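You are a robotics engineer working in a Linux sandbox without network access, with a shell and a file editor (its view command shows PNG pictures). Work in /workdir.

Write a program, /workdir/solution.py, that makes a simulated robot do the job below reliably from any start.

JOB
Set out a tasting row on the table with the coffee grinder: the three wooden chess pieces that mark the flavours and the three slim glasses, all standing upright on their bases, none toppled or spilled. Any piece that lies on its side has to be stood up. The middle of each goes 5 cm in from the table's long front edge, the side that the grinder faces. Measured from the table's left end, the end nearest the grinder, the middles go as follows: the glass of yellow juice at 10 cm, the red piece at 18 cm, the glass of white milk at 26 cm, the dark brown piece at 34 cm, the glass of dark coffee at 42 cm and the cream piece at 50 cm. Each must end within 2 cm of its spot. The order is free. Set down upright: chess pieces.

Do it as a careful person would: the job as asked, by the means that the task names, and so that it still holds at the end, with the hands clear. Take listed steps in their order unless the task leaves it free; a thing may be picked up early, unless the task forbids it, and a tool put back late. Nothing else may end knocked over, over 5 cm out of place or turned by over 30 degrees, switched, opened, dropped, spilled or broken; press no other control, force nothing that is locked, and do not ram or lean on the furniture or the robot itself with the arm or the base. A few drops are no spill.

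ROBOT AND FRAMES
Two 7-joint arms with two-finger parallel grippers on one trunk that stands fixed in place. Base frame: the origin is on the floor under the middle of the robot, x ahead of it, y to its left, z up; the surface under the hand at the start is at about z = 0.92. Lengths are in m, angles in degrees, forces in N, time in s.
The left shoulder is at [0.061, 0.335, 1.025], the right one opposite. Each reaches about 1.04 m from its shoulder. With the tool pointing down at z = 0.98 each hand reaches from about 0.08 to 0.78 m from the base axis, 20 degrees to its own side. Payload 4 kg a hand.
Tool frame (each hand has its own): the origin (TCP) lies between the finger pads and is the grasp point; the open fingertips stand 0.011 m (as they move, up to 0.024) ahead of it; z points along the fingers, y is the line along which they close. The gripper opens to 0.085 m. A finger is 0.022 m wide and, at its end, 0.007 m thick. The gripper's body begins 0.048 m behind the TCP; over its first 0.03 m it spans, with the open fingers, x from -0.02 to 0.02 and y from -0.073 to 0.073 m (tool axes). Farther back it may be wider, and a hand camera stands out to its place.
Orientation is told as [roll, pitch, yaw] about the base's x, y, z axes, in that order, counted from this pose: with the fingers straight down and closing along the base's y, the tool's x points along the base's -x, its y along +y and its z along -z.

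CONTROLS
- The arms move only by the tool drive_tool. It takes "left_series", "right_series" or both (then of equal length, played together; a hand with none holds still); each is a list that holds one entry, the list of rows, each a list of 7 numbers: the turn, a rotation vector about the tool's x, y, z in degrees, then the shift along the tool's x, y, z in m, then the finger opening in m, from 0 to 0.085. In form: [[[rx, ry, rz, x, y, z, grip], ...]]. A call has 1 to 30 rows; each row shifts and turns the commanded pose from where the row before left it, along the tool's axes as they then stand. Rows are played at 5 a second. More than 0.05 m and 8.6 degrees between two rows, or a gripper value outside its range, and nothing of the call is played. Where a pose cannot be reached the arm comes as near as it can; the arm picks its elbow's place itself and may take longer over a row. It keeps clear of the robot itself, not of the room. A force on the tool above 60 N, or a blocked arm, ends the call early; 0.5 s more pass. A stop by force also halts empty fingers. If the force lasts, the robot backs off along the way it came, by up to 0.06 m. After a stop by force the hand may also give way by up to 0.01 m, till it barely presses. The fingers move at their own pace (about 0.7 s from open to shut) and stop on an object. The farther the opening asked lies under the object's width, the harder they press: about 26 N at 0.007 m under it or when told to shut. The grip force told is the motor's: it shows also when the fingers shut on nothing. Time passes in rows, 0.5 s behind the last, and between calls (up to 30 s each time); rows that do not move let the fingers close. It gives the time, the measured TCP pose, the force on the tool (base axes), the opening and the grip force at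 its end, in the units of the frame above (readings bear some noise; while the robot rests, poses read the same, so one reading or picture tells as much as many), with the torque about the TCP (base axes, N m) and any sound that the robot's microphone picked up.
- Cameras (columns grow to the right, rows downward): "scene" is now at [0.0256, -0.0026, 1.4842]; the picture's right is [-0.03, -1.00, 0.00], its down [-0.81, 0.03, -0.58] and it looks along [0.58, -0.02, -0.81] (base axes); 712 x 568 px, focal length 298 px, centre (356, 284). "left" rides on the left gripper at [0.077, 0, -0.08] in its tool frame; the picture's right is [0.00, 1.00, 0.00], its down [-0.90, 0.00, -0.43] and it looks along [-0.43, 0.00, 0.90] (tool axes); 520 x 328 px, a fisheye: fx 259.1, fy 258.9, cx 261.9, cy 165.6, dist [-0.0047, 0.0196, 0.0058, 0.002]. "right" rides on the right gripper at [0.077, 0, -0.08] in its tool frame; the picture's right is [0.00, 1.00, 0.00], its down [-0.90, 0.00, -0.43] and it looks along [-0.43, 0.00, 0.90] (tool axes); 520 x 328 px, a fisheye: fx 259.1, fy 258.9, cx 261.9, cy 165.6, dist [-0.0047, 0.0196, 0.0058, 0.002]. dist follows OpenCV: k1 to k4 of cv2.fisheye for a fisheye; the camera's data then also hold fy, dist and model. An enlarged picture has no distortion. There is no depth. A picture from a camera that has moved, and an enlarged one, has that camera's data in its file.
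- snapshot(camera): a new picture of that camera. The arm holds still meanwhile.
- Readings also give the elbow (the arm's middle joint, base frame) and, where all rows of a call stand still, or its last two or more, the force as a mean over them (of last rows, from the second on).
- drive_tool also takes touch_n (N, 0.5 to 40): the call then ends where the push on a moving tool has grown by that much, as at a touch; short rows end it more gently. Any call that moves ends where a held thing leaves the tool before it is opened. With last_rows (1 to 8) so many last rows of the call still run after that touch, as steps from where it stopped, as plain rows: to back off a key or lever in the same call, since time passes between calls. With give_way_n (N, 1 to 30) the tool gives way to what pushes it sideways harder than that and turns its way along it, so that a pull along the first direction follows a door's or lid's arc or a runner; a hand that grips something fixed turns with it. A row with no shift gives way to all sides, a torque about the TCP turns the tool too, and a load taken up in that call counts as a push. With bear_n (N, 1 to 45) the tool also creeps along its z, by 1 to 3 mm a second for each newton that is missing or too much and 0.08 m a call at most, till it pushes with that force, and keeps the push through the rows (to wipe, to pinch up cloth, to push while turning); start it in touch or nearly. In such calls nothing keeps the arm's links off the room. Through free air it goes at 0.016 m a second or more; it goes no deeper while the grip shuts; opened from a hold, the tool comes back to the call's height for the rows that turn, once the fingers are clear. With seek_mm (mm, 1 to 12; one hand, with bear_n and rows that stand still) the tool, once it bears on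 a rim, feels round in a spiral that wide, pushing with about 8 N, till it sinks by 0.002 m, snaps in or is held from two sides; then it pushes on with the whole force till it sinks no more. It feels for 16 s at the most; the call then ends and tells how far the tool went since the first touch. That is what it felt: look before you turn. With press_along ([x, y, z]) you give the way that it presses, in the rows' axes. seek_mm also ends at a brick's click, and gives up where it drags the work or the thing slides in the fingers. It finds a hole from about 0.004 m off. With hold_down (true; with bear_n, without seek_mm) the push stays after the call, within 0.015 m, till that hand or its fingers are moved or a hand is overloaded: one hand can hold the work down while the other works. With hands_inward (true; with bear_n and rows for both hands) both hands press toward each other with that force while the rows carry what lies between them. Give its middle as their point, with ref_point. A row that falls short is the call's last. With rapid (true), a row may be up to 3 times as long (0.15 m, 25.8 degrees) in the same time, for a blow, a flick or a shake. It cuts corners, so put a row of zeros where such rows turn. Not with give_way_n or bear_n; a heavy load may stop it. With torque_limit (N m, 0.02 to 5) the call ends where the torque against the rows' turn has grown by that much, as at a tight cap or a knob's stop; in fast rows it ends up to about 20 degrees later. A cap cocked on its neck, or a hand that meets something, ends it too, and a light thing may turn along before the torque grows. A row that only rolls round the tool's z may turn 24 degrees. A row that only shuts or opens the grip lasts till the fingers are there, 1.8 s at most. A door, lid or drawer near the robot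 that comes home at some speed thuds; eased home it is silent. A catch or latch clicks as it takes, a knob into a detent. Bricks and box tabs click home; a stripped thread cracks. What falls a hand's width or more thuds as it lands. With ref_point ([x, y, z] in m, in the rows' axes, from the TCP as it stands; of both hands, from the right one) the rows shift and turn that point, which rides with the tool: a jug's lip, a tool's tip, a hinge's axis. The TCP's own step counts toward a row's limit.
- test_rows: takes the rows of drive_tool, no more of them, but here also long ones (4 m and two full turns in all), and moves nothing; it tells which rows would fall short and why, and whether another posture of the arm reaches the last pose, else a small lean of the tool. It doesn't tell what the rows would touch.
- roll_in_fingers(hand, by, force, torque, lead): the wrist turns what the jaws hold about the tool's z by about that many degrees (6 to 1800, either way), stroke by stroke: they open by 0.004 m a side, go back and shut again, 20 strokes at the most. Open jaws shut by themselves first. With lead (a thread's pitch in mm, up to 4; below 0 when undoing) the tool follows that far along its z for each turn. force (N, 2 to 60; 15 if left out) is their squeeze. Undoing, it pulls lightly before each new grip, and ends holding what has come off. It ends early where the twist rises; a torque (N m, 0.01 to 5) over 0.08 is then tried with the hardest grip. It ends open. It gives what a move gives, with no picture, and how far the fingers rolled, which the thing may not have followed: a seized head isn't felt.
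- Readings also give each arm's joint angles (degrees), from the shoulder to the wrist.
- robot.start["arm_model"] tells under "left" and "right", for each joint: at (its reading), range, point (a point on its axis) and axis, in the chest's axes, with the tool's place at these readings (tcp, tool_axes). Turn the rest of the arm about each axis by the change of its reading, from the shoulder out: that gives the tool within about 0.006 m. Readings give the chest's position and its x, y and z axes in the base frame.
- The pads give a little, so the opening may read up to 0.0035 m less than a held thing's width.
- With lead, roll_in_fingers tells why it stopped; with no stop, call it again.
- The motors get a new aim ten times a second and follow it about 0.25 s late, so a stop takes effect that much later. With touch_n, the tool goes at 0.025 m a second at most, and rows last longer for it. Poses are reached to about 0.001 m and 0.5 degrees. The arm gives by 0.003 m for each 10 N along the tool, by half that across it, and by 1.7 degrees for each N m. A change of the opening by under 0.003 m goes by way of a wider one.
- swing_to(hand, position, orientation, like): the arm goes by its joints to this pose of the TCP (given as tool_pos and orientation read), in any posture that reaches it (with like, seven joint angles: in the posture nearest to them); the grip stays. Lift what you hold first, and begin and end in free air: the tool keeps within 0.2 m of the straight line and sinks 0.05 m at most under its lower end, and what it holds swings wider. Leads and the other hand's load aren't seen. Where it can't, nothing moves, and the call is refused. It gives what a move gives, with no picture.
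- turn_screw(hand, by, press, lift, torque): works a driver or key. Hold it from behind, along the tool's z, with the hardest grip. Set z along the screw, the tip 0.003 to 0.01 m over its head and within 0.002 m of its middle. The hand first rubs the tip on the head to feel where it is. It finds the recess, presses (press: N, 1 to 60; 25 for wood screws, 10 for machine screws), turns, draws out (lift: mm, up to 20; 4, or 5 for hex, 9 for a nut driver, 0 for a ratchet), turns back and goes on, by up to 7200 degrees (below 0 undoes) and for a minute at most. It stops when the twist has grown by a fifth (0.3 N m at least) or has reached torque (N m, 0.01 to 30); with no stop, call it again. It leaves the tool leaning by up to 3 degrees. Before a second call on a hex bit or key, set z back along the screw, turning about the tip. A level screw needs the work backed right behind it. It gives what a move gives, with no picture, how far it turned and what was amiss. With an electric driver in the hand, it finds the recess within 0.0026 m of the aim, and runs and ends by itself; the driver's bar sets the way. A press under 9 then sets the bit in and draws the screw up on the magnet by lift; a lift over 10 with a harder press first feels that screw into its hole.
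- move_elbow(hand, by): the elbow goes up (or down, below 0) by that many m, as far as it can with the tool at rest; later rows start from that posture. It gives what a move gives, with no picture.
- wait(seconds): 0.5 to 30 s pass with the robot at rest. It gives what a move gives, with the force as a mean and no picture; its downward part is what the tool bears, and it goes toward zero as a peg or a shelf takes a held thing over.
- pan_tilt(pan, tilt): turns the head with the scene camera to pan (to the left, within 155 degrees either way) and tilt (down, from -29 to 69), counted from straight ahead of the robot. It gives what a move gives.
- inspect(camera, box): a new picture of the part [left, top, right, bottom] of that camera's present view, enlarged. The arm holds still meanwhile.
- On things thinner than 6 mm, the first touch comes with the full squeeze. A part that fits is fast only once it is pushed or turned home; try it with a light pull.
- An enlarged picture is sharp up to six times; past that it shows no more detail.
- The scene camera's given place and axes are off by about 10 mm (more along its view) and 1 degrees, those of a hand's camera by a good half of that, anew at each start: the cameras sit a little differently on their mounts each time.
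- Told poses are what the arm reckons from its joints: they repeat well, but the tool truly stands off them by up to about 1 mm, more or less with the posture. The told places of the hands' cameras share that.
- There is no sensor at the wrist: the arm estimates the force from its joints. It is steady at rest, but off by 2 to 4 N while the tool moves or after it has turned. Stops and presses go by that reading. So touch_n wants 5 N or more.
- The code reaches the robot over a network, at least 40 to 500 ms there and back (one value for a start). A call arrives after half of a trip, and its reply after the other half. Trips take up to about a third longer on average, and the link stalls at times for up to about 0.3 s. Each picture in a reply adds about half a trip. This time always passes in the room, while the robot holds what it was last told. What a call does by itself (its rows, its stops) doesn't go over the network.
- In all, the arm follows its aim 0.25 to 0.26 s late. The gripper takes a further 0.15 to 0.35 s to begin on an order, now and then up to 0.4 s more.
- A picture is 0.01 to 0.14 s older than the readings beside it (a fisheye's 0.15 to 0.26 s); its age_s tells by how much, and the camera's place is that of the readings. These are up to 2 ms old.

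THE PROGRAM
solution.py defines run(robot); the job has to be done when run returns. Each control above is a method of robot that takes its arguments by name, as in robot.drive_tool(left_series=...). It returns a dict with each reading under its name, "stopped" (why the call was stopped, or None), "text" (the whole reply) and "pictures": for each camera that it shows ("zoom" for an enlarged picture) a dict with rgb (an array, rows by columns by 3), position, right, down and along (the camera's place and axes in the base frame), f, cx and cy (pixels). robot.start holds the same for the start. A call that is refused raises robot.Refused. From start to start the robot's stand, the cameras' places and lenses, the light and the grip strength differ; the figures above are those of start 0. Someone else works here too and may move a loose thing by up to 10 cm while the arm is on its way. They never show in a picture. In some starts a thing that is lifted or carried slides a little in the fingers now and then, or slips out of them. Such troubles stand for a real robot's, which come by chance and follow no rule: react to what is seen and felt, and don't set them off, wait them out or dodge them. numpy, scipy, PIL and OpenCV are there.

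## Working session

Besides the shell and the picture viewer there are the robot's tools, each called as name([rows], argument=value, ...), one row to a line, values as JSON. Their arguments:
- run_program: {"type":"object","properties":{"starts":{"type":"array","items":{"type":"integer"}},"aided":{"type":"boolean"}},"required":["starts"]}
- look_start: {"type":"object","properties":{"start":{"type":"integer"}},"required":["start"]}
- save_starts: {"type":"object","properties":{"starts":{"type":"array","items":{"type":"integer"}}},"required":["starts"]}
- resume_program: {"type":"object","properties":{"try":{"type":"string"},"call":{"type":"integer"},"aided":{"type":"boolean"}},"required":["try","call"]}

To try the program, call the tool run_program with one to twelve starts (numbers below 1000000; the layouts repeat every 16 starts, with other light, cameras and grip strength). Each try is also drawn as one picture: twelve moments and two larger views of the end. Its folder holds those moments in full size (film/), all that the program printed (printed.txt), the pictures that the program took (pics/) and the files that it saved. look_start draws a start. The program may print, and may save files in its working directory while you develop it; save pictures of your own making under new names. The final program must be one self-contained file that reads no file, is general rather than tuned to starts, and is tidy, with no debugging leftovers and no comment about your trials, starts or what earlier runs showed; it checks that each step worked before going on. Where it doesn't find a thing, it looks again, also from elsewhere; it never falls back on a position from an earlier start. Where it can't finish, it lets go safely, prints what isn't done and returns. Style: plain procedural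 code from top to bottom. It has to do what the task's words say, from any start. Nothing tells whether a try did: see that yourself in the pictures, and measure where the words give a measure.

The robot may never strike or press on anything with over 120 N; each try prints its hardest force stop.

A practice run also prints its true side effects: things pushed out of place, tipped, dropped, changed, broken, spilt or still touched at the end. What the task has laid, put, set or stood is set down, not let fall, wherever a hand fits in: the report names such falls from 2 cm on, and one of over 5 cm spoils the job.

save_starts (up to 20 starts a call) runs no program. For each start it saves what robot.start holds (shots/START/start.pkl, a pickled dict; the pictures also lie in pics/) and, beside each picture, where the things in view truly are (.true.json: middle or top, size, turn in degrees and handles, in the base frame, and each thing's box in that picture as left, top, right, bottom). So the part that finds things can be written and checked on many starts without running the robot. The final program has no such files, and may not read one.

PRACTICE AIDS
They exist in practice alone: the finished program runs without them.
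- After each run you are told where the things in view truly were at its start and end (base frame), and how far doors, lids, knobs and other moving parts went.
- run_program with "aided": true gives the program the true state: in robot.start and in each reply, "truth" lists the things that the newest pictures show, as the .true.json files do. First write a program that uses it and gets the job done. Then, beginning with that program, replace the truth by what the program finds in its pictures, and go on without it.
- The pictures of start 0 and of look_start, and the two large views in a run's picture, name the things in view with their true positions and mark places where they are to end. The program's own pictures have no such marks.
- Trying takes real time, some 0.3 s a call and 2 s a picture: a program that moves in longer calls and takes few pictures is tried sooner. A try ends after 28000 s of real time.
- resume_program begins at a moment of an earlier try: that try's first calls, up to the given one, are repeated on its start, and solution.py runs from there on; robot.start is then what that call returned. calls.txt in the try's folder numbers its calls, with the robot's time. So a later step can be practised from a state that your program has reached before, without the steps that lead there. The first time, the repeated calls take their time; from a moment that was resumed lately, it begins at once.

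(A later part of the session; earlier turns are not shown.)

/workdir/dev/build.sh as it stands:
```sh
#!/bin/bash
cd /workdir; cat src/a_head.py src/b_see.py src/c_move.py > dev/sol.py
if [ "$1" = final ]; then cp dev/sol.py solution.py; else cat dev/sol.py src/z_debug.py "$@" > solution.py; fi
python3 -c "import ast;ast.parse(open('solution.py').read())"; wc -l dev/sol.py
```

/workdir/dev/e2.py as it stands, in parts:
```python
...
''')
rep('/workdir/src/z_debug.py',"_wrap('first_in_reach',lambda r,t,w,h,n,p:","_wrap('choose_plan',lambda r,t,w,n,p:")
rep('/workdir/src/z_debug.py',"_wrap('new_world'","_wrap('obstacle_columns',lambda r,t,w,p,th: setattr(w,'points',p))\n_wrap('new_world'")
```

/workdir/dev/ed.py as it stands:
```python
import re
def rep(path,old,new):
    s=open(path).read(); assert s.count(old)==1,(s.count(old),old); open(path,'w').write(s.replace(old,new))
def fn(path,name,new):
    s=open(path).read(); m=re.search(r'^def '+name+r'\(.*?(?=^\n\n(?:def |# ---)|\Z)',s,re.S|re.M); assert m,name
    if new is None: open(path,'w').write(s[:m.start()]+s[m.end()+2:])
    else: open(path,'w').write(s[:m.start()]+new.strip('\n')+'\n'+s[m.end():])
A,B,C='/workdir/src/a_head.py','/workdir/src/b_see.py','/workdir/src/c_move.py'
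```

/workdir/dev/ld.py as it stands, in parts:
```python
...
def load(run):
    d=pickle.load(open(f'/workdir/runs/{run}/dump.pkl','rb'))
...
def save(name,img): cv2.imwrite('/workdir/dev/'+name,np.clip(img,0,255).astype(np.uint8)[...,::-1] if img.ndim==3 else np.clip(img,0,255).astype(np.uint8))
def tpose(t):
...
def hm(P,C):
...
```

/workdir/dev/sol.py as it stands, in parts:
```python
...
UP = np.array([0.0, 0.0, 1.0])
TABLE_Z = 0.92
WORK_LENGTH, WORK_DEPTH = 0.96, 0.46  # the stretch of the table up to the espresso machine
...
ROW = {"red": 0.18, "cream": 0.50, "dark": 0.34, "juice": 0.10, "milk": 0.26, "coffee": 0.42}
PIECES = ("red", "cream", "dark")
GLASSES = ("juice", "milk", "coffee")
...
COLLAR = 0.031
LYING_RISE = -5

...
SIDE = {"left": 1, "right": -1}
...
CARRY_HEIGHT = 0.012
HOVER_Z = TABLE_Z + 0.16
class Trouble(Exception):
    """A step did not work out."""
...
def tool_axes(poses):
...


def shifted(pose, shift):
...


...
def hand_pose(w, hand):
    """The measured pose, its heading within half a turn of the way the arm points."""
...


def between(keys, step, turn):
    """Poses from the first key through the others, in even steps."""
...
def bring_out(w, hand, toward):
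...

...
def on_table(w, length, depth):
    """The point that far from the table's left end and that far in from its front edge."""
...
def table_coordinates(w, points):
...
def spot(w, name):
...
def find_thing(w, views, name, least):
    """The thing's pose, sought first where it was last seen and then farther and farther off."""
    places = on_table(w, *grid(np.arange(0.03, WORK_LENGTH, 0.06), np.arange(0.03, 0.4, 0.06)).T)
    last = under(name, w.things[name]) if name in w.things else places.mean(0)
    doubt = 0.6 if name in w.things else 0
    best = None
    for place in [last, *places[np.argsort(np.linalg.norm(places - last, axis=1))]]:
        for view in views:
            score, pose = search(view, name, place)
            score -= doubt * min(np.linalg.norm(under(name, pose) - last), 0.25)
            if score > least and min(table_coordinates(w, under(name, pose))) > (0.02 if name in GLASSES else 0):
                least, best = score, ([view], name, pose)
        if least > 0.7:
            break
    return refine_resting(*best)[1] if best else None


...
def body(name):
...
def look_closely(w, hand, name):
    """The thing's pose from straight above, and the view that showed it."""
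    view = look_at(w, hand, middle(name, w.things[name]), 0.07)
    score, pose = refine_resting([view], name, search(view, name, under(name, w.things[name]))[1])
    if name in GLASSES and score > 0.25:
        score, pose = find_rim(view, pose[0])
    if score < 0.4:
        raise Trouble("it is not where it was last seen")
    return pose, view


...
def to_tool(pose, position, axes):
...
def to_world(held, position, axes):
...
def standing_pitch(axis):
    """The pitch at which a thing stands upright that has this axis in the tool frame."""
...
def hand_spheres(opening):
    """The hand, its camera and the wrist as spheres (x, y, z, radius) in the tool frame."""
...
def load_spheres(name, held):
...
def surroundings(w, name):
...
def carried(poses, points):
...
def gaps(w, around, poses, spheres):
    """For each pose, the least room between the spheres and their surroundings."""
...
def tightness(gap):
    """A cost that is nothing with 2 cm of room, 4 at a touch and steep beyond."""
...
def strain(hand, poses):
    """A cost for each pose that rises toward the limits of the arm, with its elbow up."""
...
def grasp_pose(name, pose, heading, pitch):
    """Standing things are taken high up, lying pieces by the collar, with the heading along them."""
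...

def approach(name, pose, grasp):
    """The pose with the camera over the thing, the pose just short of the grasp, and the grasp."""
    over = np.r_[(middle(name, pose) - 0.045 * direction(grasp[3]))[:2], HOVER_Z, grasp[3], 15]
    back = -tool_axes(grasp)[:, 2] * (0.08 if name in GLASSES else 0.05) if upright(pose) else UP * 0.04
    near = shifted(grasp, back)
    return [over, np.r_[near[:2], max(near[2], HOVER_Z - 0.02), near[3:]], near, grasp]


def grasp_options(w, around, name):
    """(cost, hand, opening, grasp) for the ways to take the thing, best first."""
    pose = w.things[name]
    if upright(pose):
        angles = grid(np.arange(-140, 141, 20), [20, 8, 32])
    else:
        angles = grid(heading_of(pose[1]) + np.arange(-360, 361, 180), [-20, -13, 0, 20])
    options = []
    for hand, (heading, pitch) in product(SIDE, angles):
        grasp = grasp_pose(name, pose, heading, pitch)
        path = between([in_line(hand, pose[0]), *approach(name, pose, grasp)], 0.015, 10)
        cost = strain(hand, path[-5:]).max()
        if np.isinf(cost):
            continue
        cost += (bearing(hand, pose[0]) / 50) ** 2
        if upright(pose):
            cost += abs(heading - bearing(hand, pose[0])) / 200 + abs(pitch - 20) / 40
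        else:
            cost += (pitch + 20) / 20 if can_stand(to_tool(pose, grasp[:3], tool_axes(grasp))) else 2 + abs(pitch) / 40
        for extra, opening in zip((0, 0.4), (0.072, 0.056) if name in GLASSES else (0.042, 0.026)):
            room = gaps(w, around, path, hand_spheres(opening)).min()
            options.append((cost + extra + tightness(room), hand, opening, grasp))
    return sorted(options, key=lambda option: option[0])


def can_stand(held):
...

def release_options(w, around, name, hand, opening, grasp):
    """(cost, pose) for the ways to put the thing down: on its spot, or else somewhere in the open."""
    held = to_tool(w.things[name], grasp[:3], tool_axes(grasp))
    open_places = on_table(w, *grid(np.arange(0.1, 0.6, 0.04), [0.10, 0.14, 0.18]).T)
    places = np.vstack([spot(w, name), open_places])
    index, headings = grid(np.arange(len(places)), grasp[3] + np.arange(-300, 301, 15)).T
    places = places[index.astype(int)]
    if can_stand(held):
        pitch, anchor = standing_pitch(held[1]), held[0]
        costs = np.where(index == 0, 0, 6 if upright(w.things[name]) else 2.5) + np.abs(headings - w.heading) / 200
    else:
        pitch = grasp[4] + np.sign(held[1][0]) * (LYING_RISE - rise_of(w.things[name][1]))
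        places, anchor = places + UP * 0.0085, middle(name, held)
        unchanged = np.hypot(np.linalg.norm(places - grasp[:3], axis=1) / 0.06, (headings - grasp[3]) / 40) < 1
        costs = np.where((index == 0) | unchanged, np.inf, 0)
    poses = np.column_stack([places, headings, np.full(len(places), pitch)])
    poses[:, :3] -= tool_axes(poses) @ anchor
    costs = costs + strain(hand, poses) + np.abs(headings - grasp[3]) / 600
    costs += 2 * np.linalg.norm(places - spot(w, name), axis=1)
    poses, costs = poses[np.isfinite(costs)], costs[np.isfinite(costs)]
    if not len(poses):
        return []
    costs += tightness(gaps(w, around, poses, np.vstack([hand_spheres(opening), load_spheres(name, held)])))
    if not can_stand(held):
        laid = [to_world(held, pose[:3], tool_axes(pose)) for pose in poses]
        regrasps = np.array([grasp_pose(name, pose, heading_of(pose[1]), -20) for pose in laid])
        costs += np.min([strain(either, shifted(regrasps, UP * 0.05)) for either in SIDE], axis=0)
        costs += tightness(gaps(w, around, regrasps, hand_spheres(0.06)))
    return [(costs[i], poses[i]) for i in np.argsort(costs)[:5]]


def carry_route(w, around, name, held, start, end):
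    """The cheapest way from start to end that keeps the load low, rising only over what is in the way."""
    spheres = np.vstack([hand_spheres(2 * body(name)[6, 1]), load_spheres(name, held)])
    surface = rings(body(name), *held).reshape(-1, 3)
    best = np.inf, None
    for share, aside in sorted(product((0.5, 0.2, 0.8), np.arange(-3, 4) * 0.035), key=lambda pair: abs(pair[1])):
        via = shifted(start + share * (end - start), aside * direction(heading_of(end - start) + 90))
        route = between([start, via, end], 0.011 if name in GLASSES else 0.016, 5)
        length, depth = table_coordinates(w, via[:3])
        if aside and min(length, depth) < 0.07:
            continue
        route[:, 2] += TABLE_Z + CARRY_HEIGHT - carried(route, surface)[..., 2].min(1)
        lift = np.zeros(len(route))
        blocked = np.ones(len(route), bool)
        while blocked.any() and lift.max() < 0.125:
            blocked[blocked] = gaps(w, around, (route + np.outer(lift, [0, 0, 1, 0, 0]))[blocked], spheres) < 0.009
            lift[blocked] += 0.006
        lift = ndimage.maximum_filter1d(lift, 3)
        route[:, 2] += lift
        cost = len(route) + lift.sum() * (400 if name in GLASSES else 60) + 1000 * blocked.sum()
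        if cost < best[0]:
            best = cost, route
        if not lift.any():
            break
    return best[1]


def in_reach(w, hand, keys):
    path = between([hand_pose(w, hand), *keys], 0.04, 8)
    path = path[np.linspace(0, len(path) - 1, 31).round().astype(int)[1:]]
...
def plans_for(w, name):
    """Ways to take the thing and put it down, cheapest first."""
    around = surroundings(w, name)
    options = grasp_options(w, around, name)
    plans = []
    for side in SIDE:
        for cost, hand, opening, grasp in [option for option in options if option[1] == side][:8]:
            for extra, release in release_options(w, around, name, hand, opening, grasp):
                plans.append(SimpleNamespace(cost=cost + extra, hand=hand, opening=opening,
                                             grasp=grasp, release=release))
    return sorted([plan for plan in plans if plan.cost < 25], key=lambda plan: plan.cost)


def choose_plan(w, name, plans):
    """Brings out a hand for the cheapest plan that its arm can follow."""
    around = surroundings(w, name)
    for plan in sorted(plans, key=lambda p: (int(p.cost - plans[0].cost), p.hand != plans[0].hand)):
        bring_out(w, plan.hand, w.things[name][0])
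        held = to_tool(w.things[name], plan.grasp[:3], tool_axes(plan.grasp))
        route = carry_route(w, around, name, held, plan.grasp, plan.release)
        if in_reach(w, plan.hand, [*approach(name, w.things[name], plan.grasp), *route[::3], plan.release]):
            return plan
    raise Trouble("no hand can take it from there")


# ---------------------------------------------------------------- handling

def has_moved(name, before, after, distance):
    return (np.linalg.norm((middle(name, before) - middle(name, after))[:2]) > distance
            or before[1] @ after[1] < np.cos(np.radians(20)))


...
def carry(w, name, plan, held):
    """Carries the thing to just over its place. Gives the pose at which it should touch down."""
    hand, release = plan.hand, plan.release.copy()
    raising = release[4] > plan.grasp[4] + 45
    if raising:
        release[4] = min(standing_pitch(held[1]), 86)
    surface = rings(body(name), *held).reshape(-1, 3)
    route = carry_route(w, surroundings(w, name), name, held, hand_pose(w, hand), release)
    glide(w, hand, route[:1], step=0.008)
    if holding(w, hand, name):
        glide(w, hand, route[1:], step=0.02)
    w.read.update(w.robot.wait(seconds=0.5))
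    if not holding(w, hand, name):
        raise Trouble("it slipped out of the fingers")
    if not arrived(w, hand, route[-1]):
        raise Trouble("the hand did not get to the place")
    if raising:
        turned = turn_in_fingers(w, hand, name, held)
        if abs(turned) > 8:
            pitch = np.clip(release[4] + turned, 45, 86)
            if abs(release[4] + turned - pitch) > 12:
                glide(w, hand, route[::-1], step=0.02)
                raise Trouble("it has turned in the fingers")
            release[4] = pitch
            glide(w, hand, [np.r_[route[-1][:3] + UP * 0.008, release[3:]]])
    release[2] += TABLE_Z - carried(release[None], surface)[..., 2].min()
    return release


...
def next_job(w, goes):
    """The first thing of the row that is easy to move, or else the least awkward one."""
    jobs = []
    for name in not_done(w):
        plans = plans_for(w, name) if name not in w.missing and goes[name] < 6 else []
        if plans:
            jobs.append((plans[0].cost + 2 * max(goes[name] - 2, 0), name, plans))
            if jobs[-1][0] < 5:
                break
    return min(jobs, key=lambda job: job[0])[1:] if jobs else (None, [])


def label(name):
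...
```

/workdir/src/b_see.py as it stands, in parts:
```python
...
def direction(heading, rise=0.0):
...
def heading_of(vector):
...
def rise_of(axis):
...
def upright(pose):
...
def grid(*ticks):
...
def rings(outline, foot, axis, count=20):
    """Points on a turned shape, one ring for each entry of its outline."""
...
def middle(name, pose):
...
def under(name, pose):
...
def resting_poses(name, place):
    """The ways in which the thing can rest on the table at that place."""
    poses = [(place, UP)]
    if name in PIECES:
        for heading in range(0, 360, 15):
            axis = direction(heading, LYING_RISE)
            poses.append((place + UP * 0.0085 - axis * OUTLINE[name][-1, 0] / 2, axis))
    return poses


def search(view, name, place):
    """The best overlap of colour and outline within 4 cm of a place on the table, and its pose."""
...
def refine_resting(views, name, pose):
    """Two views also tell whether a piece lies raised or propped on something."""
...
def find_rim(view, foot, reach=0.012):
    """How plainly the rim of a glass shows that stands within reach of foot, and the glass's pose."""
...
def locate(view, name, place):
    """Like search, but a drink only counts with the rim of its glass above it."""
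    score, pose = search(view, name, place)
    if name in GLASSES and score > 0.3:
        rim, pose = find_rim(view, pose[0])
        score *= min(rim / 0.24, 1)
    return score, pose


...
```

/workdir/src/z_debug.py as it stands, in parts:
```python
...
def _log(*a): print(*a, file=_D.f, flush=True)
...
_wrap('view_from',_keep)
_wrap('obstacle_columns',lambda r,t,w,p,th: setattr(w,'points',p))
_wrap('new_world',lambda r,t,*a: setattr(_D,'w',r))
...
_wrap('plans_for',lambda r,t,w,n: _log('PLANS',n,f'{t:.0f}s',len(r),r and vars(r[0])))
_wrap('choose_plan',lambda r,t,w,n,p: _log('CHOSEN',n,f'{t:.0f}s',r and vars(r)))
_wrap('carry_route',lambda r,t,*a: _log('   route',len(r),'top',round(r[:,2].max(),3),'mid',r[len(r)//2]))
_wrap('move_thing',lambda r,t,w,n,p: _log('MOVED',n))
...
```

```bash
cd /workdir && grep -h -B1 -A0 'route' runs/010_start3[24]/log.txt | grep route | awk '{print $2,$4}' | sort | uniq -c | sort -k3 | tr '\n' ';'; cat > dev/e6.py <<'E'
from ed import *
rep(C,'''            score, pose = search(view, name, place)
            score -= doubt''','''            score, pose = locate(view, name, place)
            score -= doubt''')
rep(C,'''                least, best = score, ([view], name, pose)''','''                least, best, best_view = score, pose, view''')
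rep(C,'''    best = None
    for place in [last''','''    best = best_view = None
    for place in [last''')
rep(C,'''    return refine_resting(*best)[1] if best else None''','''    return refine_resting([best_view], name, best)[1] if best and name in PIECES else best''')
rep(C,'''    score, pose = refine_resting([view], name, search(view, name, under(name, w.things[name]))[1])
    if name in GLASSES and score > 0.25:
        score, pose = find_rim(view, pose[0])
    if score < 0.4:''','''    score, pose = search(view, name, under(name, w.things[name]))
    if score > 0.25:
        score, pose = find_rim(view, pose[0]) if name in GLASSES else refine_resting([view], name, pose)
    if score < 0.5:''')
fn(C,'obstacle_columns','''
def solid_points(points):
    """Drops small stray clusters, and raises those high up, since they belong to tall machines."""
    voxels = tuple(((points - points.min(0)) / 0.005).astype(int).T)
    filled = np.zeros(np.max(voxels, axis=1) + 1, bool)
    filled[voxels] = True
    labels, count = ndimage.label(filled, np.ones((3, 3, 3)))
    cluster = labels[voxels]
    size = np.bincount(labels.ravel())[cluster]
    level = ndimage.mean(points[:, 2], cluster, np.arange(count) + 1)[cluster - 1]
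    tall = (size > 70) & (level > TABLE_Z + 0.105)
    return (points + np.outer(tall, UP * 0.33))[size >= 20]


def obstacle_columns(w, points, things):
    """Fills the room under the points, leaving out those that belong to the six things."""
    length, depth = table_coordinates(w, points)
    points = points[(length > 0.02) & (length < WORK_LENGTH + 0.1) & (depth > 0.01) & (depth < WORK_DEPTH)]
    if not len(points):
        raise Trouble("the hand cameras made out nothing on the table")
    points = solid_points(points)
    for name, pose in things:
        footprint = cKDTree(rings(body(name), *pose).reshape(-1, 3)[:, :2])
        points = points[footprint.query(points[:, :2])[0] > 0.016]
    cells, index = np.unique(np.round(points[:, :2] / 0.005), axis=0, return_inverse=True)
    tops = np.zeros(len(cells))
    np.maximum.at(tops, index.ravel(), points[:, 2])
    columns = [grid([x], [y], np.arange(top, TABLE_Z, -0.01)) for (x, y), top in zip(cells * 0.005, tops)]
    return np.vstack([np.empty((0, 3)), *columns])
''')
fn(C,'approach','''
def approach(name, pose, grasp):
    """The way down: the camera over the thing, a pose between, one just short of the grasp, and the grasp."""
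    over = np.r_[(middle(name, pose) - 0.045 * direction(grasp[3]))[:2], HOVER_Z, grasp[3], 15]
    if not upright(pose):
        near = shifted(grasp, UP * 0.035)
        return [over, (over + near) / 2, near, grasp]
    near = shifted(grasp, -tool_axes(grasp)[:, 2] * (0.08 if name in GLASSES else 0.05))
    return [over, np.r_[near[:2], max(near[2], HOVER_Z - 0.02), near[3:]], near, grasp]
''')
rep(C,'cost = strain(hand, path[-5:]).max()','cost = strain(hand, path[-8:]).max()')
rep(C,'''            cost += (pitch + 20) / 20 if can_stand(to_tool(pose, grasp[:3], tool_axes(grasp))) else 2 + abs(pitch) / 40''',
'''            can_be_stood = can_stand(to_tool(pose, grasp[:3], tool_axes(grasp)))
            cost += (pitch + 20) / 20 if can_be_stood else abs(pitch) / 40''')
fn(C,'release_options','''
def release_options(w, around, name, hand, opening, grasp):
    """(cost, pose) for the ways to put the thing down: on its spot, or else somewhere in the open."""
    held = to_tool(w.things[name], grasp[:3], tool_axes(grasp))
    open_places = on_table(w, *grid(np.arange(0.1, 0.56, 0.04), [0.10, 0.14, 0.18]).T)
    index, headings = grid(np.arange(len(open_places) + 1), grasp[3] + np.arange(-300, 301, 15)).T
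    places = np.vstack([spot(w, name), open_places])[index.astype(int)]
    if can_stand(held):
        pitch, anchor = standing_pitch(held[1]), held[0]
        costs = np.where(index == 0, 0, 12 if upright(w.things[name]) else 2) + np.abs(headings - w.heading) / 200
    else:
        pitch = grasp[4] + np.sign(held[1][0]) * (LYING_RISE - rise_of(w.things[name][1]))
        places, anchor = places + UP * LYING_HEIGHT, middle(name, held)
        unchanged = np.hypot(np.linalg.norm(places - grasp[:3], axis=1) / 0.06, (headings - grasp[3]) / 40) < 1
        costs = np.where((index == 0) | unchanged, np.inf, 4.5)
    poses = np.column_stack([places, headings, np.full(len(places), pitch)])
    poses[:, :3] -= tool_axes(poses) @ anchor
    costs = costs + strain(hand, poses) + np.abs(headings - grasp[3]) / 600
    costs += 2 * np.linalg.norm(places - spot(w, name), axis=1)
    poses, costs = poses[np.isfinite(costs)], costs[np.isfinite(costs)]
    if not len(poses):
        return []
    costs += tightness(gaps(w, around, poses, np.vstack([hand_spheres(opening), load_spheres(name, held)])))
    if not can_stand(held):
        laid = [to_world(held, pose[:3], tool_axes(pose)) for pose in poses]
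        regrasps = np.array([grasp_pose(name, pose, heading_of(pose[1]), -20) for pose in laid])
        costs += np.min([strain(either, shifted(regrasps, UP * 0.05)) for either in SIDE], axis=0)
        costs += tightness(gaps(w, around, regrasps, hand_spheres(0.06)))
    return [(costs[i], poses[i]) for i in np.argsort(costs)[:5]]
''')
rep(A,'LYING_RISE = -5','LYING_RISE, LYING_HEIGHT = -5, 0.0085  # of a lying piece\'s axis and middle')
rep(B,'place + UP * 0.0085 -','place + UP * LYING_HEIGHT -')
fn(C,'carry_route','''
def carry_route(w, around, name, held, start, end):
    """The way from start to end that keeps the load lowest, and a cost for what it has to rise over."""
    spheres = np.vstack([hand_spheres(2 * body(name)[6, 1]), load_spheres(name, held)])
    surface = rings(body(name), *held).reshape(-1, 3)
    options = []
    for share, aside in sorted(product((0.5, 0.2, 0.8), np.arange(-3, 4) * 0.035), key=lambda pair: abs(pair[1])):
        via = shifted(start + share * (end - start), aside * direction(heading_of(end - start) + 90))
        if aside and min(table_coordinates(w, via[:3])) < 0.07:
            continue
        route = between([start, via, end], 0.011 if name in GLASSES else 0.016, 5)
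        route[:, 2] += TABLE_Z + CARRY_HEIGHT - carried(route, surface)[..., 2].min(1)
        first, last = gaps(w, around, route[[0, -1]], spheres) - 0.002
        ramp = 0.001 * np.arange(len(route))
        wanted = np.minimum(0.009, np.minimum(first + ramp, last + ramp[::-1]))
        lift = np.zeros(len(route))
        blocked = np.ones(len(route), bool)
        while blocked.any() and lift.max() < 0.125:
            raised = route + np.outer(lift, [0, 0, 1, 0, 0])
            blocked[blocked] = gaps(w, around, raised[blocked], spheres) < wanted[blocked]
            lift[blocked] += 0.004
        lift = ndimage.maximum_filter1d(lift, 3)
        route[:, 2] += lift
        cost = (lift.max() / (0.015 if name in GLASSES else 0.03)) ** 2 + 50 * blocked.sum()
        options.append((cost + len(route) / 40, cost, route))
        if not lift.any():
            break
    return min(options, key=lambda option: option[0])[1:]
''')
fn(C,'choose_plan','''
def choose_plan(w, name, plans):
    """Brings out a hand for the cheapest plan that its arm can follow."""
    around = surroundings(w, name)
    while plans:
        plans.sort(key=lambda plan: plan.cost + (plan.hand != w.busy))
        plan = plans[0]
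        if plan.route is None:
            held = to_tool(w.things[name], plan.grasp[:3], tool_axes(plan.grasp))
            extra, plan.route = carry_route(w, around, name, held, plan.grasp, plan.release)
            plan.cost += extra
            continue
        bring_out(w, plan.hand, w.things[name][0])
        if in_reach(w, plan.hand, [*approach(name, w.things[name], plan.grasp), *plan.route[::3], plan.release]):
            return plan
        plans = plans[1:]
    raise Trouble("no hand can take it from there")
''')
rep(C,'grasp=grasp, release=release))','grasp=grasp, release=release, route=None))')
rep(C,'route = carry_route(w, surroundings(w, name), name, held, hand_pose(w, hand), release)','route = carry_route(w, surroundings(w, name), name, held, hand_pose(w, hand), release)[1]')
rep(C,'goes[name] < 6','goes[name] < 10')
rep(C,'plans[0].cost + 2 * max(goes[name] - 2, 0)','plans[0].cost + 2 * max(goes[name] - 4, 0)')
rep(C,'if jobs[-1][0] < 5:','if jobs[-1][0] < 8:')
rep('/workdir/src/z_debug.py',"_log('   route',len(r),'top',round(r[:,2].max(),3),'mid',r[len(r)//2])","_log('   route',round(r[0],2),len(r[1]),'top',round(r[1][:,2].max(),3),'mid',r[1][len(r[1])//2])")
E
cd dev && python3 e6.py && cd .. && dev/build.sh
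cat > dev/a16.py <<'E'
from ld import *
import time
V,w,st=load('010_start32'); T=V[0][3]
w.things={n:tpose(T[n]) for n in ROW}
w.obstacles=obstacle_columns(w,w.points,w.things.items())
im=hm(np.vstack([w.obstacles]+[rings(body(n),*p).reshape(-1,3) for n,p in w.things.items()]),w.corner)
for n in ROW:
    t=time.time();P=plans_for(w,n); around=surroundings(w,n)
    for p in P[:2]:
        c,r=carry_route(w,around,n,to_tool(w.things[n],p.grasp[:3],tool_axes(p.grasp)),p.grasp,p.release)
        print(n,len(P),round(p.cost,2),p.hand,p.opening,p.grasp,p.release,round(c,2),r[:,2].max().round(3),round(time.time()-t,1))
        for q in r: cv2.circle(im,(int((w.corner[1]-q[1])*1000+30),int(500-(q[0]-w.corner[0])*1000)),2,(255,255,255),-1)
save('o.png',im)
E
python3 dev/a16.py
```

```text
      1 9 0.957;      1 13 0.958;      1 15 0.958;      1 9 0.958;      7 5 0.958;      1 27 0.979;      1 23 0.98;      1 28 0.98;      2 27 0.98;      4 31 0.98;      1 23 0.981;      1 31 0.995;      1 31 0.997;      4 15 0.998;      7 21 0.998;      1 21 0.999;      1 31 1.001;      1 31 1.003;      1 10 1.04;      5 33 1.04;      2 11 1.042;      4 10 1.042;      4 12 1.042;      1 10 1.044;      2 33 1.045;      2 35 1.045;      4 51 1.045;      2 33 1.046;      4 28 1.046;      4 30 1.046;      2 26 1.047;      2 14 1.086;      1 14 1.088;1210 dev/sol.py
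red 40 1.61 left 0.026 [  0.6164   0.2959   0.9478 160.     -20.    ] [ 0.4296  0.2877  0.9566 55.     75.    ] 0.0 0.98 0.8
red 40 1.66 left 0.026 [  0.6164   0.2959   0.9478 160.     -20.    ] [ 0.4344  0.2852  0.9566 70.     75.    ] 0.0 0.98 0.8
cream 80 0.49 right 0.042 [  0.556   -0.0526   0.9478  90.     -20.    ] [ 0.4205 -0.0153  0.9566  0.     75.    ] 0.0 0.98 1.2
cream 80 0.59 right 0.042 [  0.556   -0.0526   0.9478  90.     -20.    ] [  0.4213  -0.0099   0.9566 -15.      75.    ] 0.0 0.98 1.2
dark 20 5.23 right 0.042 [  0.558   -0.3653   0.9478 -88.      20.    ] [  0.489    0.141    0.9451 -28.      27.    ] 1.44 0.994 1.4
dark 20 5.25 right 0.042 [  0.558   -0.3653   0.9478 -88.      20.    ] [  0.4894   0.1016   0.9451 -43.      27.    ] 1.44 0.994 2.1
juice 40 0.06 left 0.072 [ 0.58   0.4    0.986  0.    20.   ] [ 0.4415  0.3847  0.986   0.     20.    ] 0.0 0.998 0.6
juice 40 0.13 left 0.072 [ 0.58   0.4    0.986 20.    20.   ] [ 0.4415  0.3847  0.986   5.     20.    ] 0.0 0.998 0.6
milk 80 0.6 left 0.072 [  0.64    0.14    0.986 -80.     20.   ] [ 0.4415  0.2247  0.986  -5.     20.    ] 0.0 0.998 1.1
milk 80 0.65 left 0.072 [  0.64    0.14    0.986 -80.     20.   ] [  0.4415   0.2247   0.986  -20.      20.    ] 0.0 0.998 1.1
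coffee 80 0.47 left 0.072 [  0.65    0.05    0.986 -40.     20.   ] [  0.4415   0.0647   0.986  -10.      20.    ] 0.0 0.998 1.0
coffee 80 0.47 left 0.072 [  0.65    0.05    0.986 -40.     20.   ] [ 0.4415  0.0647  0.986   5.     20.    ] 0.0 0.998 1.0
```

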